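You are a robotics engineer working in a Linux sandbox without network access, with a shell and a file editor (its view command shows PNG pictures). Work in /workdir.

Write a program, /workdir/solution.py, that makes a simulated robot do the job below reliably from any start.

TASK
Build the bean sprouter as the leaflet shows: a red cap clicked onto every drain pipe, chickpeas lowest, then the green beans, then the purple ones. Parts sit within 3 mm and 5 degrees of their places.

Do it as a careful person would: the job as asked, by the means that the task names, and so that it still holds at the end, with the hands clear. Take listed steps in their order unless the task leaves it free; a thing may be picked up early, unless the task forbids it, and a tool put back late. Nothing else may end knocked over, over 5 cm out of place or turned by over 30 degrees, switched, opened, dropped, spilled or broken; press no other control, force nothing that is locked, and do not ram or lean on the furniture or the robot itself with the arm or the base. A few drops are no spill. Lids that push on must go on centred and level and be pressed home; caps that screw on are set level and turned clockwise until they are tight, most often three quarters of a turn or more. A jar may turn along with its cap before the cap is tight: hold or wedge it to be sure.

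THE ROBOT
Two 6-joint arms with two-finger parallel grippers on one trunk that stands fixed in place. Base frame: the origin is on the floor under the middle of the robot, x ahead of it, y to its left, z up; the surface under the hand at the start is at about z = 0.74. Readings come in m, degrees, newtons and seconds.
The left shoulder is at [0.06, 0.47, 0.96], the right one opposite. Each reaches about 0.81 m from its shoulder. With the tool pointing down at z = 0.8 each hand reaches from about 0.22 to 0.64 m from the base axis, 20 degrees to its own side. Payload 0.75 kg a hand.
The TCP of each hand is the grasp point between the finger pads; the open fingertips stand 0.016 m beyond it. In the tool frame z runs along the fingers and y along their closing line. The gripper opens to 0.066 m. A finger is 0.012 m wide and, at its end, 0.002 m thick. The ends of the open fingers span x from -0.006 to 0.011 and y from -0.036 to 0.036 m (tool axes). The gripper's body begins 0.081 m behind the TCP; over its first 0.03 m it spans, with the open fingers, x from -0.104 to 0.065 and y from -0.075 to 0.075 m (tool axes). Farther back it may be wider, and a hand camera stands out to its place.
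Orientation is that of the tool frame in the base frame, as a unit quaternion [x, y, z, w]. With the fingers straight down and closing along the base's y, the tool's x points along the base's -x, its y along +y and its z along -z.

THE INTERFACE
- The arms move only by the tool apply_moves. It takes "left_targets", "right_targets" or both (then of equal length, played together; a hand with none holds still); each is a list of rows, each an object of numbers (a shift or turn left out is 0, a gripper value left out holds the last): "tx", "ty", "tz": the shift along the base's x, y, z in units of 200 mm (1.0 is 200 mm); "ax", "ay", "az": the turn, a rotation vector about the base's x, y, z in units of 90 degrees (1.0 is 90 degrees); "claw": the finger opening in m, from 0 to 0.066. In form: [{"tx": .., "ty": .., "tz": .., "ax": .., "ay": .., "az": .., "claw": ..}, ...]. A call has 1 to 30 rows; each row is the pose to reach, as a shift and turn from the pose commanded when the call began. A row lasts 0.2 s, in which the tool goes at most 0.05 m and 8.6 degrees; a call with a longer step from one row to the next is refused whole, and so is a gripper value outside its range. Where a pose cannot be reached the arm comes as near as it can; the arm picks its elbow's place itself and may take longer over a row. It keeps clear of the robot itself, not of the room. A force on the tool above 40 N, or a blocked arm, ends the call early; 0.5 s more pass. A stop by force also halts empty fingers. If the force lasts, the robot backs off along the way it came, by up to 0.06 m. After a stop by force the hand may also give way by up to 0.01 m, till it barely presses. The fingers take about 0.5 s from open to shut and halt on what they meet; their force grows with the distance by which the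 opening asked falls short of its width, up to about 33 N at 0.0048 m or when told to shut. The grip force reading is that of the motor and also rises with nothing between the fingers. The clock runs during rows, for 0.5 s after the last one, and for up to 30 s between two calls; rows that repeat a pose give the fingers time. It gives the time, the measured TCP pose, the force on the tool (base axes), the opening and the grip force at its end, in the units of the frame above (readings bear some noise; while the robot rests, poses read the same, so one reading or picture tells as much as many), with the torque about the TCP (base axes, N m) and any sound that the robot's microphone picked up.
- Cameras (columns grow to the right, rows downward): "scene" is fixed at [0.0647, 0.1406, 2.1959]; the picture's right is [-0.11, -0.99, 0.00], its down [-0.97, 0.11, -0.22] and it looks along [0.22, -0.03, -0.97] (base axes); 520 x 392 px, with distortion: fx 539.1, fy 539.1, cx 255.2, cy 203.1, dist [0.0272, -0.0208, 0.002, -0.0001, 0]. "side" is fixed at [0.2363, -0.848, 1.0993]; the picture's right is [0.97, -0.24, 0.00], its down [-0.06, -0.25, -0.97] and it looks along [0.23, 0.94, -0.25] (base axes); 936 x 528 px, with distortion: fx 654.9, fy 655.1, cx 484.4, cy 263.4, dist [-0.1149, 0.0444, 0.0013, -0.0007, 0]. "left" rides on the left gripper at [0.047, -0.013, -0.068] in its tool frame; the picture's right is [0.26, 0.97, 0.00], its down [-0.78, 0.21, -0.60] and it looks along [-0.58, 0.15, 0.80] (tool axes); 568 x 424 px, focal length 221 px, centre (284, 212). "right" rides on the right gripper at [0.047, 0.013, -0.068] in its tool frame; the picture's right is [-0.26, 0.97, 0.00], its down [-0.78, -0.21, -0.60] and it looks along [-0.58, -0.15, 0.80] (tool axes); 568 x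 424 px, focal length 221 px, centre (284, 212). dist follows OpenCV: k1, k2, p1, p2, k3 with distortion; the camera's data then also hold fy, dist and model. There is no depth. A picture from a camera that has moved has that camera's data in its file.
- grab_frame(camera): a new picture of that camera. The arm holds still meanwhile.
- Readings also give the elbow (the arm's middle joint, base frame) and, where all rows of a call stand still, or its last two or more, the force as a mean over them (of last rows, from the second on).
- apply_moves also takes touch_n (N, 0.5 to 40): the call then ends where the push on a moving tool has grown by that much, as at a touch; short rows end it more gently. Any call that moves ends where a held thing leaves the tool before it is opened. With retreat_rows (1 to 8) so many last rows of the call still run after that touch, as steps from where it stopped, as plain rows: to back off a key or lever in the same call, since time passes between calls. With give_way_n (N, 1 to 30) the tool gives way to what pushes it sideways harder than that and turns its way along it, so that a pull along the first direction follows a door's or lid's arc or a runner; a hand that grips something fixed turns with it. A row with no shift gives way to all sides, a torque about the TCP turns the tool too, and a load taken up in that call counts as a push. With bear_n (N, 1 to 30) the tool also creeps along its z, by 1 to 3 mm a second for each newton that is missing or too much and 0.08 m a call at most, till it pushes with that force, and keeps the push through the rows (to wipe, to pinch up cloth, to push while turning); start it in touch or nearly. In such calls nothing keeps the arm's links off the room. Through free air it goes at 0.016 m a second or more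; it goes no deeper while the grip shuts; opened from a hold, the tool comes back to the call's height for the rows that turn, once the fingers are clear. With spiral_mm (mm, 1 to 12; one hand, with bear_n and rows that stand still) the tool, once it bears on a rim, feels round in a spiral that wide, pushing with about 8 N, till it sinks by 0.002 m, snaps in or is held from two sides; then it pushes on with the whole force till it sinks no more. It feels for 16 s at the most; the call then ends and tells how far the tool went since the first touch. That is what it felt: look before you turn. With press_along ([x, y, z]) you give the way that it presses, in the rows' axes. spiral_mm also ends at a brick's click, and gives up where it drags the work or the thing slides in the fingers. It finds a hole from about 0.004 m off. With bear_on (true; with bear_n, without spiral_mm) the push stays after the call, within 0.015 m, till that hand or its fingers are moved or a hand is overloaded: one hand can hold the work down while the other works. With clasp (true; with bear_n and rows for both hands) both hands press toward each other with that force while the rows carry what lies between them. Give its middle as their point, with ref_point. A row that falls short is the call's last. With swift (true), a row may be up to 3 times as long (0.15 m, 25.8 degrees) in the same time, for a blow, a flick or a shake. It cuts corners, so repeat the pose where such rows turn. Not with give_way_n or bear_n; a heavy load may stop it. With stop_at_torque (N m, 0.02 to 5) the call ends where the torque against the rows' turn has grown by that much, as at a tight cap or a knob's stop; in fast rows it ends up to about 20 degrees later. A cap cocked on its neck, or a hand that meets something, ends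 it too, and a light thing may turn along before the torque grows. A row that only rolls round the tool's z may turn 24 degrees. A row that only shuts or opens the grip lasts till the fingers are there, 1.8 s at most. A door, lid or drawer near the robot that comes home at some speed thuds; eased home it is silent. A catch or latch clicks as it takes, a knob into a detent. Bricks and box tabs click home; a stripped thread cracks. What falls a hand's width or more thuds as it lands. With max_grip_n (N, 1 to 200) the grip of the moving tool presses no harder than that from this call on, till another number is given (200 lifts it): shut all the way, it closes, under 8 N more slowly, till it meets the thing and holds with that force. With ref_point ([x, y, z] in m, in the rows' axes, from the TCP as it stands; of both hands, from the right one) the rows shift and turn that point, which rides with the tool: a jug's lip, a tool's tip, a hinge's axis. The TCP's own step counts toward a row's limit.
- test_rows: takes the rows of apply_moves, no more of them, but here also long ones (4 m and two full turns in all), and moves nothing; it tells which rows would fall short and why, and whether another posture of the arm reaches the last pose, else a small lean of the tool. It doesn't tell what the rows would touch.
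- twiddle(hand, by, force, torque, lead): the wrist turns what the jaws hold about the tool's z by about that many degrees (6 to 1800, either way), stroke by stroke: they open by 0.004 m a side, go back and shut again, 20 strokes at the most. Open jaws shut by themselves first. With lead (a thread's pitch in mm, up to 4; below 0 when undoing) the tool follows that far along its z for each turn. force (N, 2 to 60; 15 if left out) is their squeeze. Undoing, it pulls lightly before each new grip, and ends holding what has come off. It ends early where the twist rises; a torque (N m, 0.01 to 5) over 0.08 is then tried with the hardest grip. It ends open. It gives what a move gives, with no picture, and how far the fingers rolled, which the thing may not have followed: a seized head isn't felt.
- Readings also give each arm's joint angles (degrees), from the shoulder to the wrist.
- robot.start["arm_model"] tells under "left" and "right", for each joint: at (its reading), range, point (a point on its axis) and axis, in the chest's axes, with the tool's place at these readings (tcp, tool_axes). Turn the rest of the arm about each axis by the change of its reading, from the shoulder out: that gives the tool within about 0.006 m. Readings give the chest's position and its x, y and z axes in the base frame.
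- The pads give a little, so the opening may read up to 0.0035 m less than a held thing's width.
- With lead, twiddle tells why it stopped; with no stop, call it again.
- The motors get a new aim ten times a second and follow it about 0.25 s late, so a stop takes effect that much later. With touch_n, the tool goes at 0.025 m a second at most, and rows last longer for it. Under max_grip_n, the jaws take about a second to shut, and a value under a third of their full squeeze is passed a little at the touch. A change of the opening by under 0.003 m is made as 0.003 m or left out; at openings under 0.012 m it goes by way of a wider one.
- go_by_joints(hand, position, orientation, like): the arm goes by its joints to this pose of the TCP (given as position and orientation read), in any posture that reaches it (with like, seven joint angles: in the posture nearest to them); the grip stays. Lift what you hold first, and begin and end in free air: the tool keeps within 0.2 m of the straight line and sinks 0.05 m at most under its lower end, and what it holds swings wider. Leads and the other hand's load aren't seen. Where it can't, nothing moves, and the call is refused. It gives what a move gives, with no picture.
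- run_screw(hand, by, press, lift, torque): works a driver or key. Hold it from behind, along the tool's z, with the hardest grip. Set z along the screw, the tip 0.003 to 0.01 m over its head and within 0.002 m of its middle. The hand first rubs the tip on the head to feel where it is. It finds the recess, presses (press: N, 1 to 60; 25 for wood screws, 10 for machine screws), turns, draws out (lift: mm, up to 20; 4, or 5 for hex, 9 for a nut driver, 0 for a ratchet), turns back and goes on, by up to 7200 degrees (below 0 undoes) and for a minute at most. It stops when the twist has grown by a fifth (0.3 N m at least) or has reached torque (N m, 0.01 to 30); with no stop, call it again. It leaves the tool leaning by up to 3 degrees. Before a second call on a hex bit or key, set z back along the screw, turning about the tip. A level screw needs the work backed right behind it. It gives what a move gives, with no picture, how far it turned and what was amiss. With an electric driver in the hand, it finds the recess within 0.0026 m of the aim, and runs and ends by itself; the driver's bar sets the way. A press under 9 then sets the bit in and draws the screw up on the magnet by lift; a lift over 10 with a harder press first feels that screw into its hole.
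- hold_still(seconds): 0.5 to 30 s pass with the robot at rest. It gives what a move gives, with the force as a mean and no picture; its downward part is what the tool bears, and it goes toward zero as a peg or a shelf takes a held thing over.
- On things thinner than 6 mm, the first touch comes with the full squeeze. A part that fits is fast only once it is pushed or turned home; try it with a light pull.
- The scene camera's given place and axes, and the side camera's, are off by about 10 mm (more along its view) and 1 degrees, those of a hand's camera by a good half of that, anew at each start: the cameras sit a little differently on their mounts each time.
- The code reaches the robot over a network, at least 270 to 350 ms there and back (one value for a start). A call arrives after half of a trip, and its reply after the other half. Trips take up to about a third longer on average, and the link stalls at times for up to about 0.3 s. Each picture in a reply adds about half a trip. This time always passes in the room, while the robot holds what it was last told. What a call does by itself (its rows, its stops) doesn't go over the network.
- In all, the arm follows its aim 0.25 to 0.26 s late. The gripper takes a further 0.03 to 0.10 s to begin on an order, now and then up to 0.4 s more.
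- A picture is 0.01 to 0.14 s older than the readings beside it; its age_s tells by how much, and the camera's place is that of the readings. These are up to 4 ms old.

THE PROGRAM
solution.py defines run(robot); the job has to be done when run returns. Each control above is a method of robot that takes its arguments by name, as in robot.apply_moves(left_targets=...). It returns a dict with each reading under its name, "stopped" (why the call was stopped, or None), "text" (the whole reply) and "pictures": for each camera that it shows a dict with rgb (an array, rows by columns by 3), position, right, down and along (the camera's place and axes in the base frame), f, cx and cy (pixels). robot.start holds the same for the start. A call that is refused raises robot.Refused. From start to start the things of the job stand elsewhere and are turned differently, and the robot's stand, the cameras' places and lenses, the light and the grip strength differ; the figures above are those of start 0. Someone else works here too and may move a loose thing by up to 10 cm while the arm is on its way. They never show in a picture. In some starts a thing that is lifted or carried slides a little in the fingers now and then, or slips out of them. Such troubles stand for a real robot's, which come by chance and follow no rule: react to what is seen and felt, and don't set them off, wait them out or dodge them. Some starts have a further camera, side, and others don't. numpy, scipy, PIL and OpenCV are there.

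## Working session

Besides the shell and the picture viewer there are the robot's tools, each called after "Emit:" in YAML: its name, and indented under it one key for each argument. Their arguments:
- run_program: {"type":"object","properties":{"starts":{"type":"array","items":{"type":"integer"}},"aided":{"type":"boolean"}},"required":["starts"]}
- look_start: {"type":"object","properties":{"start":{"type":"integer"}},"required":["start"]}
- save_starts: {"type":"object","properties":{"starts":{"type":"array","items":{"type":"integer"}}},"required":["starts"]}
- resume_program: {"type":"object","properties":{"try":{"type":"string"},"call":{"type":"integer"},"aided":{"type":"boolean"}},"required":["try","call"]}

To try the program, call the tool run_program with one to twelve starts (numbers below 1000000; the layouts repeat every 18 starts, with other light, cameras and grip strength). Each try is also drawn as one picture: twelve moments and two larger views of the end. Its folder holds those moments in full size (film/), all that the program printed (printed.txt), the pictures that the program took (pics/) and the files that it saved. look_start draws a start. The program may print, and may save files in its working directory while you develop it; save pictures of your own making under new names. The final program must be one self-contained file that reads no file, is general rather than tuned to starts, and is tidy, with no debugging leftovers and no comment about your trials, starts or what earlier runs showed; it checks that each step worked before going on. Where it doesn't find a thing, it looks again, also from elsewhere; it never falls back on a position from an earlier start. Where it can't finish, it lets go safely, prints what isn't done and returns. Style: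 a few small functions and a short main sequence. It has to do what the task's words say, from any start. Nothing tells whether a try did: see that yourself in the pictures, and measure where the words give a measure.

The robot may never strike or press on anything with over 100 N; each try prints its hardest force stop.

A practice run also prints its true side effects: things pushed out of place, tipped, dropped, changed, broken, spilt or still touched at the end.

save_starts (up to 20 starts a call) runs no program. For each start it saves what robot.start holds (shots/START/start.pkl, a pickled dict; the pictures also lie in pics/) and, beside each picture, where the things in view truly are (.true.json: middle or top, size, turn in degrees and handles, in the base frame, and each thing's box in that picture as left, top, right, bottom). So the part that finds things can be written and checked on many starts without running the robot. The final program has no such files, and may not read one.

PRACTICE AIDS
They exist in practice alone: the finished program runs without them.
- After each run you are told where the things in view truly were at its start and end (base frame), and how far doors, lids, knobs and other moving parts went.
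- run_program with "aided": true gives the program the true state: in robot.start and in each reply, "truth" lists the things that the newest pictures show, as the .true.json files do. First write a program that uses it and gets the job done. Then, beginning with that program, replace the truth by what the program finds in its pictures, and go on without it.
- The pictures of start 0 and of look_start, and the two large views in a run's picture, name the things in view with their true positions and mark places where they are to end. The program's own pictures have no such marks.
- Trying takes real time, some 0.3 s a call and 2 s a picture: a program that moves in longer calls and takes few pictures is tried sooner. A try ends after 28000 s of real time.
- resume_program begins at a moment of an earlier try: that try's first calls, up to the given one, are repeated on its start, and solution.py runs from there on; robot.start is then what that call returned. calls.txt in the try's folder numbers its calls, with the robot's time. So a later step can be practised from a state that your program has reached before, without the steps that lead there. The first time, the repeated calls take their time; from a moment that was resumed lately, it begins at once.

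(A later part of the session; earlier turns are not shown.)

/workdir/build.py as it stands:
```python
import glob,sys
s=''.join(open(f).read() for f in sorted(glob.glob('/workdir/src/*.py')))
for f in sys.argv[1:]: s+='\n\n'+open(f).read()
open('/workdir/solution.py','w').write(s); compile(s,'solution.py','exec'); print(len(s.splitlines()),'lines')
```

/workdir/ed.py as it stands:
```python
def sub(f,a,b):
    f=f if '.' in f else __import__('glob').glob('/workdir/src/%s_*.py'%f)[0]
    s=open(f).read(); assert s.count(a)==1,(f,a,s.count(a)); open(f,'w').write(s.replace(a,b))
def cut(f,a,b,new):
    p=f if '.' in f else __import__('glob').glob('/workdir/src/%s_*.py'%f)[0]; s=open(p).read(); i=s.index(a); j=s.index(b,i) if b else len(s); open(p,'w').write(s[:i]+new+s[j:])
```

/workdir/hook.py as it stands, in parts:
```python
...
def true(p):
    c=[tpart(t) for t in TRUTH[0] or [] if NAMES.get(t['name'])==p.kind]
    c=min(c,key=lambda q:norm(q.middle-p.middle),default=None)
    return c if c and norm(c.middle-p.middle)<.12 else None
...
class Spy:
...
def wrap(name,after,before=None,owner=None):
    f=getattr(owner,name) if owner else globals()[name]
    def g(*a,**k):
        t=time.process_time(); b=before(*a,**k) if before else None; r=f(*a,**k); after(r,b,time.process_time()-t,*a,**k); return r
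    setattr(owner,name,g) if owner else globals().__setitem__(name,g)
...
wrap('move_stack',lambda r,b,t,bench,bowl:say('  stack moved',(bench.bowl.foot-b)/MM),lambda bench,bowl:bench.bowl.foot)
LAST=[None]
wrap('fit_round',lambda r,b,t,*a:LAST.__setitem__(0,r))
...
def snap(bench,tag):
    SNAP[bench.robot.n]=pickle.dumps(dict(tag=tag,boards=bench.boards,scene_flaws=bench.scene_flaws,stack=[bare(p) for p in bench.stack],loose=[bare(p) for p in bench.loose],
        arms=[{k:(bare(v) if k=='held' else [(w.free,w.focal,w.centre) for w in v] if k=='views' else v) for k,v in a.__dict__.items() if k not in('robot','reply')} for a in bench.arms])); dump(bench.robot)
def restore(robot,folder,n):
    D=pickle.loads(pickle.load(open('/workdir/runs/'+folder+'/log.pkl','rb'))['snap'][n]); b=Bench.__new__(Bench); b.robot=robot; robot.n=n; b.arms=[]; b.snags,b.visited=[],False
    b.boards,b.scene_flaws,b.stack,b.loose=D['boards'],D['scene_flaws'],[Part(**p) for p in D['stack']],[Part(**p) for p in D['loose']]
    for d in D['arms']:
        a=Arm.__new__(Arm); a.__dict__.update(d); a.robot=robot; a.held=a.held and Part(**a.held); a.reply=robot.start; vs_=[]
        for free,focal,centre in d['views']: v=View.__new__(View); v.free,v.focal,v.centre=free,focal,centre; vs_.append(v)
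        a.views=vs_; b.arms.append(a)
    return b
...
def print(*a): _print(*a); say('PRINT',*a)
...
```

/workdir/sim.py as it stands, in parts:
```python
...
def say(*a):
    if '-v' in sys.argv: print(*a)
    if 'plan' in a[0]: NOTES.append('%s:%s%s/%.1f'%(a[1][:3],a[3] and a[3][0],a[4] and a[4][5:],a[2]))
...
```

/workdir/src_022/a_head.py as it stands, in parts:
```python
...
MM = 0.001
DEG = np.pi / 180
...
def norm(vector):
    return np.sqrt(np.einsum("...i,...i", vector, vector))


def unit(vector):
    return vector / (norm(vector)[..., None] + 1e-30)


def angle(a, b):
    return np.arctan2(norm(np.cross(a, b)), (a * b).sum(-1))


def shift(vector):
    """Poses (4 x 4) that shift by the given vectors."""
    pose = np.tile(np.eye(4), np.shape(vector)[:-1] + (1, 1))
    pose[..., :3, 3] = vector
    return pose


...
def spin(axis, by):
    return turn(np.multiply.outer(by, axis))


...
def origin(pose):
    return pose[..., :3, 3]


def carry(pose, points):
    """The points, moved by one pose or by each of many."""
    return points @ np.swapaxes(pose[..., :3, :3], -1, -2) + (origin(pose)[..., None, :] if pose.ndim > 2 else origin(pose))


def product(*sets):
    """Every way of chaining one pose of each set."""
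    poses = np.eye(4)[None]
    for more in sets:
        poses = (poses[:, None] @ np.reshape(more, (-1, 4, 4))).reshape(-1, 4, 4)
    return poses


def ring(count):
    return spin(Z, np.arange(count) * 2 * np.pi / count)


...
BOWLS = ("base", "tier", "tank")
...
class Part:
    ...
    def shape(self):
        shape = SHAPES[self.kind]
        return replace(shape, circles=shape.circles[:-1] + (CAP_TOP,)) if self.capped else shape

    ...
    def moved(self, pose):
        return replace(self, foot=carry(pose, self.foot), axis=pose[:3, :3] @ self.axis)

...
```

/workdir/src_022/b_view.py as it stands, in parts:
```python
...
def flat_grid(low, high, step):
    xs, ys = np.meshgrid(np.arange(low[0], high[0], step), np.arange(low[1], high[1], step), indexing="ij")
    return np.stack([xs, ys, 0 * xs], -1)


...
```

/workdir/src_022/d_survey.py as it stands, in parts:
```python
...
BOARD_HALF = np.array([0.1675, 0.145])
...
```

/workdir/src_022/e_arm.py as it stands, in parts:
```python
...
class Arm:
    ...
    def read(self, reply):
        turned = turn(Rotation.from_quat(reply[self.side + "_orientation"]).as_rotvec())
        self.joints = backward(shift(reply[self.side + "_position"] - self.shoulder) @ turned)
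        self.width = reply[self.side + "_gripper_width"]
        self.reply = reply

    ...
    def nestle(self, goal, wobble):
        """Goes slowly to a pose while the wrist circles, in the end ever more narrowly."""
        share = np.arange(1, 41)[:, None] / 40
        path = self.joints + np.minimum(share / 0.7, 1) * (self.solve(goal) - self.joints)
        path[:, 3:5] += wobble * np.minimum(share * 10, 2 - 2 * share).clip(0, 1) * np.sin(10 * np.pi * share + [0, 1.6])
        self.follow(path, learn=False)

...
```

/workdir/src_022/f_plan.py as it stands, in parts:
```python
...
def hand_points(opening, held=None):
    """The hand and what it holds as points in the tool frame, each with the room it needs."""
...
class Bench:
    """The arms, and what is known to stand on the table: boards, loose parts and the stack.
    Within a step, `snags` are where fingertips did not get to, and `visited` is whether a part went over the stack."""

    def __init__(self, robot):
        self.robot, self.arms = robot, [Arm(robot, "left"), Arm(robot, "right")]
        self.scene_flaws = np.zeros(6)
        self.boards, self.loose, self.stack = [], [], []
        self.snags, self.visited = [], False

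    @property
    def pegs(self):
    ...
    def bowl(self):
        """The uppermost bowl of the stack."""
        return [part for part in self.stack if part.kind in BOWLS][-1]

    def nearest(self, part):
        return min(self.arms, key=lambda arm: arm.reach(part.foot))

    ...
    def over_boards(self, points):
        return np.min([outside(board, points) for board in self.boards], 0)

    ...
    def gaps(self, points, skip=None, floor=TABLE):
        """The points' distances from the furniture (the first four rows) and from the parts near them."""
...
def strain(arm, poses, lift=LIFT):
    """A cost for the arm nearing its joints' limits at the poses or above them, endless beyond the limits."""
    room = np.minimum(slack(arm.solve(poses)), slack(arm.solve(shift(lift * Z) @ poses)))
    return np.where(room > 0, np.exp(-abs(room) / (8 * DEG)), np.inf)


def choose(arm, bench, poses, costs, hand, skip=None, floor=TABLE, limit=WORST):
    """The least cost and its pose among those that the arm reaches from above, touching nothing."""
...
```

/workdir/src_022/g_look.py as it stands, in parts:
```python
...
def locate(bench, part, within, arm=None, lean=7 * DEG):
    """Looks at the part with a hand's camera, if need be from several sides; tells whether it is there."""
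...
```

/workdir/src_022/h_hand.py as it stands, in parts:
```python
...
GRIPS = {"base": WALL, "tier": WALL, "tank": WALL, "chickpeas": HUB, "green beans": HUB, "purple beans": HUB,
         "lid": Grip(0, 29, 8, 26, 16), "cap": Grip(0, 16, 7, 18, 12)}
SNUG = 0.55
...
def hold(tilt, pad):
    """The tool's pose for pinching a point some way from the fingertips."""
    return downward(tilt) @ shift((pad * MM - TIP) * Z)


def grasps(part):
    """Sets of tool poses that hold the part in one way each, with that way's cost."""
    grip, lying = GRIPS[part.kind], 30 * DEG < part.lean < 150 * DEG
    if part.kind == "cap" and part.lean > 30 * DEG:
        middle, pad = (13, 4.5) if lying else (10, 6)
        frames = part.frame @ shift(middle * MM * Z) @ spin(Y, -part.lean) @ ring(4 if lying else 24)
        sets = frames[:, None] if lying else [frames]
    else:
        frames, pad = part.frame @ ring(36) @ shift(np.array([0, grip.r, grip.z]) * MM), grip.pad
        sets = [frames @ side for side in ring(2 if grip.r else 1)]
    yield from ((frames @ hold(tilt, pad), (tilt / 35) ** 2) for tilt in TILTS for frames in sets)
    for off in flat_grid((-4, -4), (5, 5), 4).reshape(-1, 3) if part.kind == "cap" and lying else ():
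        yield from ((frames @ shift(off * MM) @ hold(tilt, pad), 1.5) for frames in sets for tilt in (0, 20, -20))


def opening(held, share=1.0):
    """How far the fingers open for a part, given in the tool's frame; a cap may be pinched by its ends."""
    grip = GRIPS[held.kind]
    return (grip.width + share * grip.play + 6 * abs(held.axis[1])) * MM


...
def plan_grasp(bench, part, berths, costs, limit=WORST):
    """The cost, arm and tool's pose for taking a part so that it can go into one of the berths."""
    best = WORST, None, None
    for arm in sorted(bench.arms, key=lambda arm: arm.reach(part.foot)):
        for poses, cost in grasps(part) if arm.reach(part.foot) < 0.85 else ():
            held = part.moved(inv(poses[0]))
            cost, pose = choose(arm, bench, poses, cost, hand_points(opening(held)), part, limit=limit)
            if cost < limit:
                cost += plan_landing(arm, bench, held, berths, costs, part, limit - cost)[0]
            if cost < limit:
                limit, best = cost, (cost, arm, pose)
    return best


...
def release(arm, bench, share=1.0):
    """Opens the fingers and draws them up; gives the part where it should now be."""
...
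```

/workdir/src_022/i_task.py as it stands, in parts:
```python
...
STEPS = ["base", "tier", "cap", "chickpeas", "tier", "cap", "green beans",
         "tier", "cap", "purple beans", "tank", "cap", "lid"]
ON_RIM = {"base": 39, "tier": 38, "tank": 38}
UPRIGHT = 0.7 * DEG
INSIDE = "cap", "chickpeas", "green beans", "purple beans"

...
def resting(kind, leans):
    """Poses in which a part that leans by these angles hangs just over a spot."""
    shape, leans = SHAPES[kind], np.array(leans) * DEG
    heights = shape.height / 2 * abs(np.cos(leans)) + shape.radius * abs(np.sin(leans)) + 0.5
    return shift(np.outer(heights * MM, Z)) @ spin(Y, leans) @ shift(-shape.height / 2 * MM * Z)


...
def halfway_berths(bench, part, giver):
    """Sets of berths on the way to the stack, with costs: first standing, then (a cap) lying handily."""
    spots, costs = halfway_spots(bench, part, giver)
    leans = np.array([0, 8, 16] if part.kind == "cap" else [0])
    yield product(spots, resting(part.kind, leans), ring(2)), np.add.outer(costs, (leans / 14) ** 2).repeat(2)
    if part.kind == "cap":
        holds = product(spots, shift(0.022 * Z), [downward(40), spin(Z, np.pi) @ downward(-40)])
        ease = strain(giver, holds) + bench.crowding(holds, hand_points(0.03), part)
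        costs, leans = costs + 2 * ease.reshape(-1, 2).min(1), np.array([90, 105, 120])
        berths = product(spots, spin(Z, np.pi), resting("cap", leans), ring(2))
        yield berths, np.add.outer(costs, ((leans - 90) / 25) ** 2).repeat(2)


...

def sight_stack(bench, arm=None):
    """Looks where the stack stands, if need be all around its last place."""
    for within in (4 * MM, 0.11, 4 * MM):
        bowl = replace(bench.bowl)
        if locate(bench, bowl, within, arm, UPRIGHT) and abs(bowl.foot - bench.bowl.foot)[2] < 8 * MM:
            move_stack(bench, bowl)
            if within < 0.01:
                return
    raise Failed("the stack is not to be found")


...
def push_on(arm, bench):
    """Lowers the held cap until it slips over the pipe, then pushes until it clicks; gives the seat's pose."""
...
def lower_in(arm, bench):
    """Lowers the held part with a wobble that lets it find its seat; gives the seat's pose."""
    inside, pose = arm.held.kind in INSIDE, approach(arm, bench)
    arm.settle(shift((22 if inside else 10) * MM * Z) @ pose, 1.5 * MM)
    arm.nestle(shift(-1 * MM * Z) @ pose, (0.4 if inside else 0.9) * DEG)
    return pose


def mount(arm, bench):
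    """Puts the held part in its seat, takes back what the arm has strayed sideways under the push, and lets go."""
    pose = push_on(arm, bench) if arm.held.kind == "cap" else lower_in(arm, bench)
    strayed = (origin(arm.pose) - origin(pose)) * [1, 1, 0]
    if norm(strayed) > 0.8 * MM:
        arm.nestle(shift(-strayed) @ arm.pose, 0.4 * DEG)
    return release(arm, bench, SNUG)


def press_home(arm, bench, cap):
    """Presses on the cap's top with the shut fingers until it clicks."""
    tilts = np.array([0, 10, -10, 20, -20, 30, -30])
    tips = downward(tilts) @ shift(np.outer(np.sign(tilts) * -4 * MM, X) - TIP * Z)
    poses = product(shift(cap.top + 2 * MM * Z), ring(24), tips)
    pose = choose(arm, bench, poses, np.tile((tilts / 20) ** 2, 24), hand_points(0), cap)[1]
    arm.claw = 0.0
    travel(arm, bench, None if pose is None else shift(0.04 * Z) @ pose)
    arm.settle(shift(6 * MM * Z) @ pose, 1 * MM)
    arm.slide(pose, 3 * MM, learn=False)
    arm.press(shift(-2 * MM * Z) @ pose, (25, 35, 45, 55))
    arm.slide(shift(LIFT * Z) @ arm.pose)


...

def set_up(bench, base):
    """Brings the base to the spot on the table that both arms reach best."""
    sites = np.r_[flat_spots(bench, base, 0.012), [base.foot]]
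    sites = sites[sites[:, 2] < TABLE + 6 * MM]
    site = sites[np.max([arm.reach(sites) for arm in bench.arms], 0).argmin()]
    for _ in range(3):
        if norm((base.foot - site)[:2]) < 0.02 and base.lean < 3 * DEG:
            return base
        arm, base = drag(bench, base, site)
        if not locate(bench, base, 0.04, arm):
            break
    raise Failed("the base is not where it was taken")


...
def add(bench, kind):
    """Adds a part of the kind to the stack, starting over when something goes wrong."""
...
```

```bash
cd /workdir && cat ed.py && cat > /tmp/e.py <<'E'
exec(open('/workdir/ed.py').read())
sub('f','''    Within a step, `snags` are where fingertips did not get to, and `visited` is whether a part went over the stack."""
''','''    The base stands at `anchor`, and the play between the bowls lets the stack's top be off by `sway`.
    Within a step, `snags` are where fingertips did not get to, and `visited` is whether a part went over the stack."""
''')
sub('f','''        self.snags, self.visited = [], False
''','''        self.anchor, self.sway = np.zeros((2, 3))
        self.snags, self.visited = [], False
''')
sub('i','''UPRIGHT = 0.7 * DEG
''','''UPRIGHT, PLAY = 0.7 * DEG, 1.3 * MM
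''')
sub('i','''def sight_stack(bench''','''def note_sway(bench):
    """Shares out the way that the stack's top has gone between the play of its bowls and a slide of the base."""
    way = (bench.bowl.foot - bench.anchor) * [1, 1, 0]
    play = PLAY * sum(part.kind in BOWLS for part in bench.stack[1:])
    bench.sway = unit(way) * min(norm(way), play) * (norm(way) < play + 6 * MM)
    bench.anchor = bench.bowl.foot - bench.sway


def sight_stack(bench''')
sub('i','''            if within < 0.01:
                return
''','''            if within < 0.01:
                return note_sway(bench)
''')
cut('i','def mount(','def press_home','''def mount(arm, bench):
    """Puts the held part in its seat, eases it over the middle of the base and lets go."""
    pose = push_on(arm, bench) if arm.held.kind == "cap" else lower_in(arm, bench)
    for within in (0.7 * MM, 1 * MM):
        strayed = (origin(arm.pose) - origin(pose)) * [1, 1, 0] + 0.8 * bench.sway
        if norm(strayed) > within:
            arm.nestle(shift(-strayed) @ arm.pose, 0.4 * DEG)
    return release(arm, bench, SNUG)


''')
sub('i','''def set_up(bench, base):''','''def agree(bench, base):
    """Shifts the arms' footings so that both see the base in the same place."""
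    for arm in bench.arms:
        seen = replace(base)
        with suppress(Failed):
            if locate(bench, seen, 4 * MM, arm, UPRIGHT):
                arm.flaws[12:14] += (base.top - seen.top)[:2]


def set_up(bench, base):''')
sub('i','''and base.lean < 3 * DEG:
            return base''','''and base.lean < 3 * DEG:
            agree(bench, base)
            return base''')
sub('i','''    leans = np.array([0, 8, 16] if part.kind == "cap" else [0])
    yield product(spots, resting(part.kind, leans), ring(2)), np.add.outer(costs, (leans / 14) ** 2).repeat(2)
''','''    leans = {0: 0, 8: 0.3, 16: 1.3, 22: 4} if part.kind == "cap" else {0: 0}
    yield product(spots, resting(part.kind, [*leans]), ring(2)), np.add.outer(costs, [*leans.values()]).repeat(2)
''')
sub('i','''        costs, leans = costs + 2 * ease.reshape(-1, 2).min(1), np.array([90, 105, 120])
        berths = product(spots, spin(Z, np.pi), resting("cap", leans), ring(2))
        yield berths, np.add.outer(costs, ((leans - 90) / 25) ** 2).repeat(2)
''','''        costs, leans = costs + 2 * ease.reshape(-1, 2).min(1), {90: 0, 105: 0.4, 120: 1.4, 180: 2.5}
        berths = product(spots, spin(Z, np.pi), resting("cap", [*leans]), ring(2))
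        yield berths, np.add.outer(costs, [*leans.values()]).repeat(2)
''')
sub('h','''    for off in flat_grid((-4, -4), (5, 5), 4).reshape(-1, 3) if part.kind == "cap" and lying else ():
        yield from ((frames @ shift(off * MM) @ hold(tilt, pad), 1.5) for frames in sets for tilt in (0, 20, -20))
''','''    if part.kind == "cap" and lying:
        offsets = [(shift(off * MM), 1.5) for off in flat_grid((-4, -4), (5, 5), 4).reshape(-1, 3)]
        for off, cost in offsets + [(spin(Z, askew * DEG), 2.5) for askew in (22, 45, 68)]:
            yield from ((frames @ off @ hold(tilt, pad), cost) for frames in sets for tilt in (0, 20, -20))
''')
sub('h','''    """How far the fingers open for a part, given in the tool's frame; a cap may be pinched by its ends."""
    grip = GRIPS[held.kind]
    return (grip.width + share * grip.play + 6 * abs(held.axis[1])) * MM
''','''    """How far the fingers open for a part, given in the tool's frame; a cap may be pinched any way round."""
    grip, across = GRIPS[held.kind], abs(held.axis[1]) * (held.kind == "cap")
    return (grip.width * np.sqrt(1.001 - across ** 2) + held.shape.height * across + share * grip.play) * MM
''')
sub('hook.py','b.snags,b.visited=[],False','b.snags,b.visited=[],False; b.anchor,b.sway=D.get("sway",np.zeros((2,3)))')
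sub('hook.py','dict(tag=tag,boards=','dict(tag=tag,sway=(bench.anchor,bench.sway),boards=')
sub('hook.py','''LAST=[None]''','''def truesway(bench):
    a,b=true(bench.bowl),true(bench.stack[0]); return (a.foot-b.foot)[:2]/MM if a and b else None
wrap('note_sway',lambda r,b,t,bench:say('  sway',bench.sway[:2]/MM,'true',truesway(bench)))
LAST=[None]''')
E
python3 /tmp/e.py && export OMP_NUM_THREADS=1 OPENBLAS_NUM_THREADS=1 && python3 build.py hook.py && (python3 sim.py 2 11; python3 sim.py 7 11) | cut -c1-300 & cd /workdir; sleep 3; export OMP_NUM_THREADS=1 OPENBLAS_NUM_THREADS=1; (python3 sim.py 8 12; python3 sim.py 15 12) | cut -c1-300; wait
```

```text
def sub(f,a,b):
    f=f if '.' in f else __import__('glob').glob('/workdir/src/%s_*.py'%f)[0]
    s=open(f).read(); assert s.count(a)==1,(f,a,s.count(a)); open(f,'w').write(s.replace(a,b))
def cut(f,a,b,new):
    p=f if '.' in f else __import__('glob').glob('/workdir/src/%s_*.py'%f)[0]; s=open(p).read(); i=s.index(a); j=s.index(b,i) if b else len(s); open(p,'w').write(s[:i]+new+s[j:])
1613 lines
2 site [325.  30.] calls 436 time 1157 cpu 26 tie:l0/0.3 cap:NoneNone/7.0 cap:r0/4.8 cap:NoneNone/7.0 cap:r28/1.6 cap:r28/2.1 cap:NoneNone/7.0 cap:r10/0.8 chi:r10/0.9 tie:l0/0.3 cap:NoneNone/7.0 cap:l10/1.0 cap:l28/1.4 cap:NoneNone/7.0 cap:l0/0.5 gre:r10/0.8 tie:l13/0.3 cap:r28/1.7 cap:NoneNone/7.0 
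7 site [320.  40.] calls 386 time 1033 cpu 22 tie:l0/0.3 cap:NoneNone/7.0 cap:l0/4.5 cap:l28/1.7 cap:NoneNone/7.0 cap:l0/0.6 chi:r10/0.9 tie:l11/0.2 cap:r20/5.6 cap:r0/0.5 cap:r28/1.4 cap:NoneNone/7.0 cap:r10/0.8 gre:r10/0.7 tie:l11/0.2 cap:r10/1.2 pur:r10/0.7 tan:l0/0.2 cap:l35/1.9 cap:NoneNone/7.0
cap: no way to take the cap
cap: no way to take the cap
cap: no way to take the cap
cap: no way to take the cap
cap: no way to take the cap
cap: no way to take the cap
FAILED the cap could not be put in
8 site [380.  45.] calls 392 time 1048 cpu 30 tie:l0/0.4 cap:NoneNone/7.0 cap:r10/1.6 cap:r28/1.5 cap:NoneNone/7.0 cap:r10/0.9 chi:r28/2.3 tie:l0/0.2 cap:l20/2.8 cap:NoneNone/7.0 cap:l0/0.5 gre:r10/1.3 tie:l0/0.3 cap:r28/1.7 cap:NoneNone/7.0 cap:r20/1.2 pur:r20/1.3 tan:l0/0.2 cap:NoneNone/7.0 cap:No
15 site [325.  45.] calls 417 time 1103 cpu 26 tie:l0/0.3 cap:NoneNone/7.0 cap:r10/0.7 cap:r35/1.7 cap:NoneNone/7.0 cap:r10/0.8 chi:r10/1.2 tie:l0/0.3 cap:l28/1.7 cap:NoneNone/7.0 cap:l0/0.6 gre:r10/0.8 tie:l0/0.3 cap:NoneNone/7.0 cap:r0/5.0 cap:r28/1.7 cap:NoneNone/7.0 cap:r10/0.8 pur:r10/0.7 tan:l
```

```bash
cd /workdir && export OMP_NUM_THREADS=1 OPENBLAS_NUM_THREADS=1 && cat > t49.py <<'E'
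import sys
src=open('sim.py').read().split("if '-i' in sys.argv")[0]; exec(src)
old=relay
def relay(bench,p):
    try: return old(bench,p)
    except Failed:
        print(p.middle/MM,p.axis,bench.over_boards(p.middle)/MM,[carry(inv(b),p.middle)/MM for b in bench.boards],BOARD_HALF)
        arm=bench.nearest(p); R=[]
        for poses,cost in grasps(p):
            held=p.moved(inv(poses[0])); hand=hand_points(opening(held)); s=strain(arm,poses); g=(bench.gaps(carry(poses,hand[0]),p)-hand[1]).min(-1)[:,0]
            R.append((-g.min()/MM,g.argmin(),cost,s[0],angle(poses[0][:3,2],-Z)/DEG,abs(held.axis[1]),opening(held)/MM))
        print(np.array(sorted(R)[:8]).round(1))
        raise SystemExit
for kind in STEPS: add(B,kind)
E
python3 t49.py 8 12
```

```text
[327.2 402.8 749. ] [0.6 0.8 0. ] 12.344202821033518 [array([-179.8,  582.8,   -1. ]), array([-179.8,   92.8,   -1. ])] [0.2 0.1]
[[ 0.8  1.   2.5  inf 20.   0.7 41.7]
 [ 0.8  1.   2.5  inf 20.   0.7 41.7]
 [ 0.8  1.   2.5  inf 20.   0.9 41. ]
 [ 0.8  1.   2.5  inf 20.   0.9 41. ]
 [ 0.9  1.   1.5  inf 20.   1.  36.6]
 [ 0.9  1.   1.5  inf 20.   1.  36.6]
 [ 1.8  1.   1.5  0.1 20.   0.  30. ]
 [ 1.8  1.   1.5  0.1 20.   0.  30. ]]
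```

```bash
cd /workdir && cat > /tmp/e.py <<'E'
exec(open('/workdir/ed.py').read())
cut('h','''    if part.kind == "cap" and lying:
        offsets''','''

def opening''','''    for askew in (0, 22, 45, 68) if part.kind == "cap" and lying else ():
        for off in flat_grid((-4, -4), (5, 5), 4).reshape(-1, 3):
            aside, cost = spin(Z, askew * DEG) @ shift(off * MM), 1 + 1.3 * (askew > 0) + norm(off) / 8
            yield from ((frames @ aside @ hold(tilt, pad), cost) for frames in sets for tilt in (0, 20, -20))
''')
sub('h','''            held = part.moved(inv(poses[0]))
            cost, pose = choose(arm, bench, poses, cost, hand_points(opening(held)), part, limit=limit)
''','''            if cost < limit:
                held = part.moved(inv(poses[0]))
                cost, pose = choose(arm, bench, poses, cost, hand_points(opening(held)), part, limit=limit)
''')
E
python3 /tmp/e.py && export OMP_NUM_THREADS=1 OPENBLAS_NUM_THREADS=1 && python3 build.py hook.py && cat allq.sh && time ./allq.sh 12
```

```text
1614 lines
#!/bin/bash
export OMP_NUM_THREADS=1 OPENBLAS_NUM_THREADS=1
for s in "$@"; do for k in $(seq 0 17); do echo $k $s; done; done | xargs -P2 -L1 sh -c 'timeout 200 python3 sim.py $0 $1 > v/sim_$0_$1.txt 2>&1 || echo TIMEOUT >> v/sim_$0_$1.txt'
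for s in "$@"; do for k in $(seq 0 17); do f=v/sim_${k}_$s.txt; [ $(wc -l < $f) -gt 1 ] && { echo "== $k $s"; sort $f | uniq -c | cut -c1-170 | head -5; }; done; done
for s in "$@"; do cat v/sim_*_$s.txt; done | grep -o "calls [0-9]*" | sort | cut -c7- | tr '\n' ' '
339 353 355 368 371 371 382 385 388 390 401 406 407 407 407 417 435 437 
real	3m33.247s
user	6m30.819s
sys	0m16.957s
```

Emit:
run_program:
  starts: [90,91,92,93,94,95,96,97,98,99]
  aided: true

```text
start 90: the program ran to its end; ended at 1320 s after 523 calls; force stops 0; side effects: none; picture: runs/025_start90/film.png
truly, at the start (base frame, m): sprouter base middle [0.481, 0.062, 0.762], turned -106.0 degrees; sprouter tier middle [0.608, 0.437, 0.774], turned -146.0 degrees; chickpea sieve middle [0.557, -0.108, 0.766], turned -90.0 degrees; sprouter tier middle [0.543, 0.249, 0.774], turned -99.0 degrees; mung bean sieve middle [0.599, -0.272, 0.766], turned -14.0 degrees; sprouter tier middle [0.422, 0.414, 0.774], turned -99.0 degrees; adzuki bean sieve middle [0.412, -0.108, 0.766], turned -90.0 degrees; water tank middle [0.399, 0.271, 0.774], turned -99.0 degrees; sprouter lid middle [0.431, -0.287, 0.77], turned -4.0 degrees; siphon cap middle [0.311, 0.32, 0.761], turned -179.0 degrees; siphon cap middle [0.299, 0.262, 0.761], turned -117.0 degrees; siphon cap middle [0.337, -0.159, 0.761], turned -139.0 degrees; siphon cap middle [0.258, -0.159, 0.749], turned 179.0 degrees; light bamboo board middle [0.455, 0.335, 0.75], turned -99.0 degrees; dark bamboo board middle [0.457, -0.18, 0.75], turned -90.0 degrees
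truly, at the end (base frame, m): sprouter base middle [0.334, 0.048, 0.762], turned -107.0 degrees; sprouter tier middle [0.332, 0.047, 0.877], turned 147.0 degrees; chickpea sieve middle [0.333, 0.048, 0.797], turned -54.0 degrees; sprouter tier middle [0.333, 0.047, 0.801], turned -172.0 degrees; mung bean sieve middle [0.332, 0.046, 0.835], turned 36.0 degrees; sprouter tier middle [0.332, 0.047, 0.839], turned -141.0 degrees; adzuki bean sieve middle [0.332, 0.047, 0.873], turned -65.0 degrees; water tank middle [0.332, 0.047, 0.915], turned -111.0 degrees; sprouter lid middle [0.333, 0.048, 0.949], turned -24.0 degrees; siphon cap middle [0.332, 0.047, 0.871], turned 53.0 degrees; siphon cap middle [0.332, 0.047, 0.833], turned -19.0 degrees; siphon cap middle [0.333, 0.047, 0.795], turned -4.0 degrees; siphon cap middle [0.332, 0.047, 0.909], turned 0.0 degrees
calls 523 pics 137 real 2949

start 91: the program ran to its end; ended at 1368 s after 534 calls; force stops 0; side effects: none; picture: runs/025_start91/film.png
truly, at the start (base frame, m): sprouter base middle [0.511, 0.06, 0.762], turned -89.0 degrees; sprouter tier middle [0.567, 0.473, 0.771], turned -85.0 degrees; chickpea sieve middle [0.545, -0.103, 0.766], turned -89.0 degrees; sprouter tier middle [0.557, 0.238, 0.774], turned -90.0 degrees; mung bean sieve middle [0.56, -0.277, 0.766], turned -100.0 degrees; sprouter tier middle [0.412, 0.382, 0.774], turned -90.0 degrees; adzuki bean sieve middle [0.43, -0.073, 0.766], turned -81.0 degrees; water tank middle [0.409, 0.217, 0.774], turned -107.0 degrees; sprouter lid middle [0.41, -0.211, 0.77], turned -166.0 degrees; siphon cap middle [0.297, 0.374, 0.761], turned 6.0 degrees; siphon cap middle [0.293, 0.303, 0.761], turned 35.0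 degrees; siphon cap middle [0.283, -0.206, 0.761], turned -163.0 degrees; siphon cap middle [0.325, -0.352, 0.749], turned -140.0 degrees; dark bamboo board middle [0.446, -0.176, 0.75], turned -89.0 degrees; light bamboo board middle [0.457, 0.31, 0.75], turned -90.0 degrees
truly, at the end (base frame, m): sprouter base middle [0.329, 0.048, 0.762], turned -83.0 degrees; sprouter tier middle [0.328, 0.049, 0.877], turned -149.0 degrees; chickpea sieve middle [0.331, 0.049, 0.797], turned -67.0 degrees; sprouter tier middle [0.33, 0.048, 0.801], turned -125.0 degrees; mung bean sieve middle [0.328, 0.047, 0.835], turned -63.0 degrees; sprouter tier middle [0.329, 0.048, 0.839], turned -112.0 degrees; adzuki bean sieve middle [0.328, 0.05, 0.873], turned -88.0 degrees; water tank middle [0.327, 0.05, 0.915], turned -115.0 degrees; sprouter lid middle [0.328, 0.05, 0.949], turned -81.0 degrees; siphon cap middle [0.329, 0.048, 0.833], turned 87.0 degrees; siphon cap middle [0.33, 0.048, 0.795], turned 0.0 degrees; siphon cap middle [0.327, 0.05, 0.909], turned 90.0 degrees; siphon cap middle [0.328, 0.049, 0.871], turned 124.0 degrees
tier: the tier has moved
cap: the cap has moved
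calls 534 pics 140 real 3125

start 92: the program ran to its end; ended at 1365 s after 515 calls; force stops 0; side effects: none; picture: runs/025_start92/film.png
truly, at the start (base frame, m): sprouter base middle [0.55, 0.061, 0.762], turned 10.0 degrees; sprouter tier middle [0.601, 0.455, 0.773], turned 36.0 degrees; chickpea sieve middle [0.542, -0.11, 0.766], turned -86.0 degrees; sprouter tier middle [0.554, 0.232, 0.774], turned -92.0 degrees; mung bean sieve middle [0.582, -0.258, 0.766], turned 31.0 degrees; sprouter tier middle [0.367, 0.446, 0.774], turned -13.0 degrees; adzuki bean sieve middle [0.382, -0.097, 0.766], turned 15.0 degrees; water tank middle [0.409, 0.237, 0.774], turned -92.0 degrees; sprouter lid middle [0.406, -0.263, 0.77], turned -86.0 degrees; siphon cap middle [0.301, 0.249, 0.761], turned 39.0 degrees; siphon cap middle [0.31, 0.321, 0.761], turned 102.0 degrees; siphon cap middle [0.303, -0.224, 0.761], turned -180.0 degrees; siphon cap middle [0.264, -0.314, 0.749], turned -178.0 degrees; dark bamboo board middle [0.446, -0.188, 0.75], turned -86.0 degrees; light bamboo board middle [0.456, 0.307, 0.75], turned -92.0 degrees
truly, at the end (base frame, m): sprouter base middle [0.323, 0.027, 0.762], turned 8.0 degrees; sprouter tier middle [0.322, 0.027, 0.877], turned -34.0 degrees; chickpea sieve middle [0.322, 0.028, 0.797], turned -67.0 degrees; sprouter tier middle [0.322, 0.027, 0.801], turned -117.0 degrees; mung bean sieve middle [0.324, 0.027, 0.835], turned 67.0 degrees; sprouter tier middle [0.323, 0.026, 0.839], turned -29.0 degrees; adzuki bean sieve middle [0.322, 0.028, 0.873], turned 25.0 degrees; water tank middle [0.321, 0.027, 0.915], turned -107.0 degrees; sprouter lid middle [0.321, 0.027, 0.949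], turned 12.0 degrees; siphon cap middle [0.322, 0.027, 0.795], turned -76.0 degrees; siphon cap middle [0.322, 0.027, 0.871], turned 30.0 degrees; siphon cap middle [0.323, 0.026, 0.833], turned 63.0 degrees; siphon cap middle [0.321, 0.027, 0.909], turned -40.0 degrees
calls 515 pics 131 real 3028

start 93: the program ran to its end; ended at 1297 s after 511 calls; force stops 0; side effects: none; picture: runs/025_start93/film.png
truly, at the start (base frame, m): sprouter base middle [0.557, 0.115, 0.762], turned -90.0 degrees; sprouter tier middle [0.644, 0.475, 0.774], turned 3.0 degrees; chickpea sieve middle [0.574, -0.018, 0.766], turned 176.0 degrees; sprouter tier middle [0.599, 0.273, 0.774], turned -90.0 degrees; mung bean sieve middle [0.576, -0.179, 0.766], turned 74.0 degrees; sprouter tier middle [0.455, 0.505, 0.771], turned 5.0 degrees; adzuki bean sieve middle [0.451, -0.044, 0.766], turned -92.0 degrees; water tank middle [0.454, 0.272, 0.774], turned -90.0 degrees; sprouter lid middle [0.432, -0.231, 0.77], turned 9.0 degrees; siphon cap middle [0.491, 0.37, 0.761], turned 51.0 degrees; siphon cap middle [0.44, 0.384, 0.761], turned 11.0 degrees; siphon cap middle [0.336, -0.13, 0.761], turned 21.0 degrees; siphon cap middle [0.344, -0.192, 0.764], turned -92.0 degrees; dark bamboo board middle [0.493, -0.118, 0.75], turned -92.0 degrees; light bamboo board middle [0.499, 0.344, 0.75], turned -90.0 degrees
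truly, at the end (base frame, m): sprouter base middle [0.374, 0.109, 0.762], turned -92.0 degrees; sprouter tier middle [0.373, 0.109, 0.877], turned -52.0 degrees; chickpea sieve middle [0.375, 0.109, 0.797], turned -168.0 degrees; sprouter tier middle [0.374, 0.108, 0.801], turned -116.0 degrees; mung bean sieve middle [0.375, 0.108, 0.835], turned 102.0 degrees; sprouter tier middle [0.374, 0.108, 0.839], turned -38.0 degrees; adzuki bean sieve middle [0.374, 0.11, 0.873], turned -93.0 degrees; water tank middle [0.372, 0.109, 0.915], turned -106.0 degrees; sprouter lid middle [0.373, 0.109, 0.949], turned -32.0 degrees; siphon cap middle [0.373, 0.109, 0.871], turned 13.0 degrees; siphon cap middle [0.374, 0.108, 0.833], turned 72.0 degrees; siphon cap middle [0.374, 0.108, 0.795], turned -99.0 degrees; siphon cap middle [0.372, 0.109, 0.909], turned -12.0 degrees
tier: the tier has moved
calls 511 pics 131 real 2961

start 94: the program ran to its end; ended at 1406 s after 535 calls; force stops 0; side effects: none; picture: runs/025_start94/film.png
truly, at the start (base frame, m): sprouter base middle [0.571, 0.056, 0.762], turned -172.0 degrees; sprouter tier middle [0.589, 0.476, 0.77], turned 139.0 degrees; chickpea sieve middle [0.551, -0.127, 0.766], turned 18.0 degrees; sprouter tier middle [0.557, 0.238, 0.774], turned -90.0 degrees; mung bean sieve middle [0.586, -0.276, 0.766], turned -64.0 degrees; sprouter tier middle [0.412, 0.382, 0.774], turned -90.0 degrees; adzuki bean sieve middle [0.395, -0.081, 0.766], turned -163.0 degrees; water tank middle [0.401, 0.252, 0.774], turned 88.0 degrees; sprouter lid middle [0.412, -0.252, 0.77], turned -90.0 degrees; siphon cap middle [0.543, 0.366, 0.761], turned -12.0 degrees; siphon cap middle [0.31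, 0.309, 0.761], turned 28.0 degrees; siphon cap middle [0.332, -0.336, 0.749], turned -6.0 degrees; siphon cap middle [0.476, -0.34, 0.749], turned -106.0 degrees; light bamboo board middle [0.457, 0.31, 0.75], turned -90.0 degrees; dark bamboo board middle [0.457, -0.18, 0.75], turned -90.0 degrees; sprouter leaflet middle [0.784, 0.107, 0.873], turned -82.0 degrees
truly, at the end (base frame, m): sprouter base middle [0.329, 0.039, 0.762], turned -169.0 degrees; sprouter tier middle [0.329, 0.039, 0.839], turned 54.0 degrees; chickpea sieve middle [0.33, 0.041, 0.797], turned 41.0 degrees; sprouter tier middle [0.33, 0.04, 0.877], turned -130.0 degrees; mung bean sieve middle [0.329, 0.039, 0.835], turned -42.0 degrees; sprouter tier middle [0.329, 0.04, 0.801], turned -86.0 degrees; adzuki bean sieve middle [0.331, 0.041, 0.873], turned -175.0 degrees; water tank middle [0.33, 0.04, 0.915], turned 84.0 degrees; sprouter lid middle [0.33, 0.04, 0.949], turned -116.0 degrees; siphon cap middle [0.33, 0.04, 0.871], turned -36.0 degrees; siphon cap middle [0.329, 0.04, 0.795], turned -179.0 degrees; siphon cap middle [0.329, 0.039, 0.833], turned 11.0 degrees; siphon cap middle [0.33, 0.04, 0.909], turned 56.0 degrees
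calls 535 pics 136 real 3084

start 95: the program ran to its end; ended at 1375 s after 525 calls; force stops 0; side effects: none; picture: runs/025_start95/film.png
truly, at the start (base frame, m): sprouter base middle [0.529, -0.141, 0.762], turned -90.0 degrees; sprouter tier middle [0.536, 0.249, 0.773], turned -107.0 degrees; chickpea sieve middle [0.523, -0.278, 0.766], turned -176.0 degrees; sprouter tier middle [0.54, 0.026, 0.774], turned -91.0 degrees; mung bean sieve middle [0.611, -0.471, 0.766], turned 114.0 degrees; sprouter tier middle [0.396, 0.171, 0.774], turned -91.0 degrees; adzuki bean sieve middle [0.412, -0.308, 0.766], turned -90.0 degrees; water tank middle [0.395, 0.027, 0.774], turned -91.0 degrees; sprouter lid middle [0.412, -0.452, 0.77], turned -90.0 degrees; siphon cap middle [0.391, 0.272, 0.749], turned 61.0 degrees; siphon cap middle [0.306, 0.257, 0.749], turned 74.0 degrees; siphon cap middle [0.547, -0.36, 0.761], turned -12.0 degrees; siphon cap middle [0.299, -0.354, 0.761], turned -177.0 degrees; dark bamboo board middle [0.457, -0.38, 0.75], turned -90.0 degrees; light bamboo board middle [0.441, 0.099, 0.75], turned -91.0 degrees; red lead middle [0.606, -0.66, 0.743]
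truly, at the end (base frame, m): sprouter base middle [0.325, -0.119, 0.762], turned -92.0 degrees; sprouter tier middle [0.325, -0.12, 0.877], turned 136.0 degrees; chickpea sieve middle [0.327, -0.119, 0.797], turned -145.0 degrees; sprouter tier middle [0.326, -0.119, 0.801], turned -117.0 degrees; mung bean sieve middle [0.325, -0.12, 0.835], turned 172.0 degrees; sprouter tier middle [0.325, -0.12, 0.839], turned -155.0 degrees; adzuki bean sieve middle [0.325, -0.121, 0.873], turned -59.0 degrees; water tank middle [0.325, -0.12, 0.915], turned -115.0 degrees; sprouter lid middle [0.325, -0.12, 0.949], turned -40.0 degrees; siphon cap middle [0.325, -0.12, 0.909], turned -20.0 degrees; siphon cap middle [0.325, -0.12, 0.871], turned 55.0 degrees; siphon cap middle [0.325, -0.12, 0.833], turned -148.0 degrees; siphon cap middle [0.326, -0.119, 0.795], turned -160.0 degrees
calls 525 pics 135 real 3077

start 96: the program ran to its end; ended at 1327 s after 536 calls; force stops 0; side effects: none; picture: runs/025_start96/film.png
truly, at the start (base frame, m): sprouter base middle [0.524, -0.034, 0.762], turned 17.0 degrees; sprouter tier middle [0.637, 0.335, 0.772], turned -118.0 degrees; chickpea sieve middle [0.552, -0.223, 0.766], turned -19.0 degrees; sprouter tier middle [0.557, 0.138, 0.774], turned -90.0 degrees; mung bean sieve middle [0.588, -0.362, 0.766], turned 147.0 degrees; sprouter tier middle [0.412, 0.282, 0.774], turned -90.0 degrees; adzuki bean sieve middle [0.428, -0.2, 0.766], turned -90.0 degrees; water tank middle [0.412, 0.138, 0.774], turned -90.0 degrees; sprouter lid middle [0.434, -0.39, 0.77], turned 98.0 degrees; siphon cap middle [0.302, 0.344, 0.761], turned 143.0 degrees; siphon cap middle [0.31, 0.184, 0.761],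 turned -19.0 degrees; siphon cap middle [0.355, -0.196, 0.761], turned -41.0 degrees; siphon cap middle [0.322, -0.41, 0.761], turned -20.0 degrees; dark bamboo board middle [0.473, -0.272, 0.75], turned -90.0 degrees; light bamboo board middle [0.457, 0.21, 0.75], turned -90.0 degrees; sprouter leaflet middle [0.784, -0.094, 0.873], turned -86.0 degrees
truly, at the end (base frame, m): sprouter base middle [0.343, -0.012, 0.762], turned 13.0 degrees; sprouter tier middle [0.344, -0.013, 0.877], turned -179.0 degrees; chickpea sieve middle [0.342, -0.011, 0.797], turned 13.0 degrees; sprouter tier middle [0.342, -0.012, 0.801], turned -36.0 degrees; mung bean sieve middle [0.343, -0.013, 0.835], turned 173.0 degrees; sprouter tier middle [0.343, -0.014, 0.839], turned -73.0 degrees; adzuki bean sieve middle [0.343, -0.013, 0.873], turned -76.0 degrees; water tank middle [0.343, -0.013, 0.915], turned -113.0 degrees; sprouter lid middle [0.343, -0.013, 0.949], turned -83.0 degrees; siphon cap middle [0.344, -0.013, 0.871], turned -9.0 degrees; siphon cap middle [0.343, -0.014, 0.833], turned 115.0 degrees; siphon cap middle [0.342, -0.012, 0.795], turned -153.0 degrees; siphon cap middle [0.343, -0.013, 0.909], turned -131.0 degrees
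calls 536 pics 143 real 3048

start 97: the program ran to its end; ended at 1224 s after 482 calls; force stops 0; side effects: none; picture: runs/025_start97/film.png
truly, at the start (base frame, m): sprouter base middle [0.474, 0.069, 0.762], turned -98.0 degrees; sprouter tier middle [0.565, 0.474, 0.771], turned 5.0 degrees; chickpea sieve middle [0.541, -0.145, 0.766], turned -93.0 degrees; sprouter tier middle [0.557, 0.238, 0.774], turned -90.0 degrees; mung bean sieve middle [0.543, -0.256, 0.766], turned -90.0 degrees; sprouter tier middle [0.424, 0.472, 0.771], turned -8.0 degrees; adzuki bean sieve middle [0.369, -0.126, 0.766], turned -90.0 degrees; water tank middle [0.396, 0.215, 0.774], turned 89.0 degrees; sprouter lid middle [0.398, -0.256, 0.77], turned -90.0 degrees; siphon cap middle [0.382, 0.308, 0.761], turned 49.0 degrees; siphon cap middle [0.413, 0.354, 0.761], turned 85.0 degrees; siphon cap middle [0.294, -0.22, 0.761], turned 98.0 degrees; siphon cap middle [0.299, -0.302, 0.761], turned -47.0 degrees; light bamboo board middle [0.457, 0.31, 0.75], turned -90.0 degrees; dark bamboo board middle [0.443, -0.184, 0.75], turned -90.0 degrees
truly, at the end (base frame, m): sprouter base middle [0.328, 0.042, 0.762], turned -96.0 degrees; sprouter tier middle [0.328, 0.041, 0.877], turned -63.0 degrees; chickpea sieve middle [0.328, 0.043, 0.797], turned -70.0 degrees; sprouter tier middle [0.328, 0.043, 0.801], turned -114.0 degrees; mung bean sieve middle [0.328, 0.042, 0.835], turned -29.0 degrees; sprouter tier middle [0.328, 0.042, 0.839], turned -115.0 degrees; adzuki bean sieve middle [0.328, 0.041, 0.873], turned -51.0 degrees; water tank middle [0.328, 0.04, 0.915], turned 92.0 degrees; sprouter lid middle [0.328, 0.041, 0.949],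 turned -124.0 degrees; siphon cap middle [0.328, 0.04, 0.909], turned -21.0 degrees; siphon cap middle [0.328, 0.042, 0.833], turned 12.0 degrees; siphon cap middle [0.328, 0.043, 0.795], turned 13.0 degrees; siphon cap middle [0.328, 0.041, 0.871], turned -21.0 degrees
calls 482 pics 130 real 2801

start 98: the program ran to its end; ended at 1319 s after 520 calls; force stops 0; side effects: none; picture: runs/025_start98/film.png
truly, at the start (base frame, m): sprouter base middle [0.485, 0.063, 0.762], turned 78.0 degrees; sprouter tier middle [0.607, 0.382, 0.774], turned -90.0 degrees; chickpea sieve middle [0.607, -0.108, 0.766], turned -90.0 degrees; sprouter tier middle [0.607, 0.238, 0.774], turned -90.0 degrees; mung bean sieve middle [0.658, -0.295, 0.766], turned -47.0 degrees; sprouter tier middle [0.439, 0.446, 0.774], turned -144.0 degrees; adzuki bean sieve middle [0.462, -0.108, 0.766], turned -90.0 degrees; water tank middle [0.456, 0.278, 0.774], turned 104.0 degrees; sprouter lid middle [0.476, -0.255, 0.77], turned -137.0 degrees; siphon cap middle [0.581, 0.471, 0.749], turned -2.0 degrees; siphon cap middle [0.362, 0.23, 0.764], turned -90.0 degrees; siphon cap middle [0.349, -0.128, 0.761], turned -124.0 degrees; siphon cap middle [0.342, -0.277, 0.761], turned 118.0 degrees; light bamboo board middle [0.507, 0.31, 0.75], turned -90.0 degrees; dark bamboo board middle [0.507, -0.18, 0.75], turned -90.0 degrees
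truly, at the end (base frame, m): sprouter base middle [0.379, 0.04, 0.762], turned 71.0 degrees; sprouter tier middle [0.38, 0.041, 0.839], turned -142.0 degrees; chickpea sieve middle [0.379, 0.041, 0.797], turned -58.0 degrees; sprouter tier middle [0.379, 0.04, 0.801], turned -142.0 degrees; mung bean sieve middle [0.38, 0.04, 0.835], turned -2.0 degrees; sprouter tier middle [0.38, 0.041, 0.877], turned -165.0 degrees; adzuki bean sieve middle [0.38, 0.042, 0.873], turned -104.0 degrees; water tank middle [0.38, 0.04, 0.915], turned 49.0 degrees; sprouter lid middle [0.38, 0.042, 0.949], turned -41.0 degrees; siphon cap middle [0.38, 0.04, 0.909], turned 94.0 degrees; siphon cap middle [0.38, 0.041, 0.833], turned -63.0 degrees; siphon cap middle [0.379, 0.04, 0.795], turned 23.0 degrees; siphon cap middle [0.38, 0.041, 0.871], turned 121.0 degrees
calls 520 pics 141 real 2757

start 99: the program ran to its end; ended at 1527 s after 620 calls; force stops 0; side effects: none; picture: runs/025_start99/film.png
truly, at the start (base frame, m): sprouter base middle [0.544, -0.023, 0.762], turned 93.0 degrees; sprouter tier middle [0.531, 0.281, 0.774], turned -90.0 degrees; chickpea sieve middle [0.548, -0.25, 0.766], turned 128.0 degrees; sprouter tier middle [0.531, 0.137, 0.774], turned -90.0 degrees; mung bean sieve middle [0.549, -0.406, 0.766], turned 178.0 degrees; sprouter tier middle [0.372, 0.339, 0.774], turned 19.0 degrees; adzuki bean sieve middle [0.403, -0.221, 0.766], turned -85.0 degrees; water tank middle [0.386, 0.137, 0.774], turned -90.0 degrees; sprouter lid middle [0.415, -0.365, 0.77], turned -85.0 degrees; siphon cap middle [0.296, 0.23, 0.761], turned -105.0 degrees; siphon cap middle [0.45, 0.229, 0.761], turned 83.0 degrees; siphon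 cap middle [0.3, -0.29, 0.761], turned -38.0 degrees; siphon cap middle [0.291, -0.196, 0.761], turned -137.0 degrees; light bamboo board middle [0.431, 0.209, 0.75], turned -90.0 degrees; dark bamboo board middle [0.453, -0.289, 0.75], turned -85.0 degrees
truly, at the end (base frame, m): sprouter base middle [0.313, -0.022, 0.762], turned 95.0 degrees; sprouter tier middle [0.313, -0.021, 0.839], turned -136.0 degrees; chickpea sieve middle [0.312, -0.019, 0.797], turned 160.0 degrees; sprouter tier middle [0.312, -0.02, 0.801], turned -120.0 degrees; mung bean sieve middle [0.313, -0.02, 0.835], turned -123.0 degrees; sprouter tier middle [0.313, -0.022, 0.877], turned 23.0 degrees; adzuki bean sieve middle [0.313, -0.022, 0.873], turned -61.0 degrees; water tank middle [0.312, -0.022, 0.915], turned -95.0 degrees; sprouter lid middle [0.415, -0.365, 0.77], turned -85.0 degrees; siphon cap middle [0.313, -0.021, 0.833], turned -179.0 degrees; siphon cap middle [0.124, 0.109, 0.055], turned -99.0 degrees; siphon cap middle [0.313, -0.022, 0.871], turned 89.0 degrees; siphon cap middle [0.312, -0.02, 0.795], turned 92.0 degrees
chickpeas: the chickpeas has moved
cap: the left arm was stopped: stopped in row 11 (left hand): the held thing left the tool; the commanded pose is now the measured one
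cap: no cap is to be found
cap: no cap is to be found
cap: no cap is to be found
cap: no cap is to be found
cap: no cap is to be found
Stopped, as the cap could not be put in. Not done: cap, lid.
calls 620 pics 184 real 3089
```

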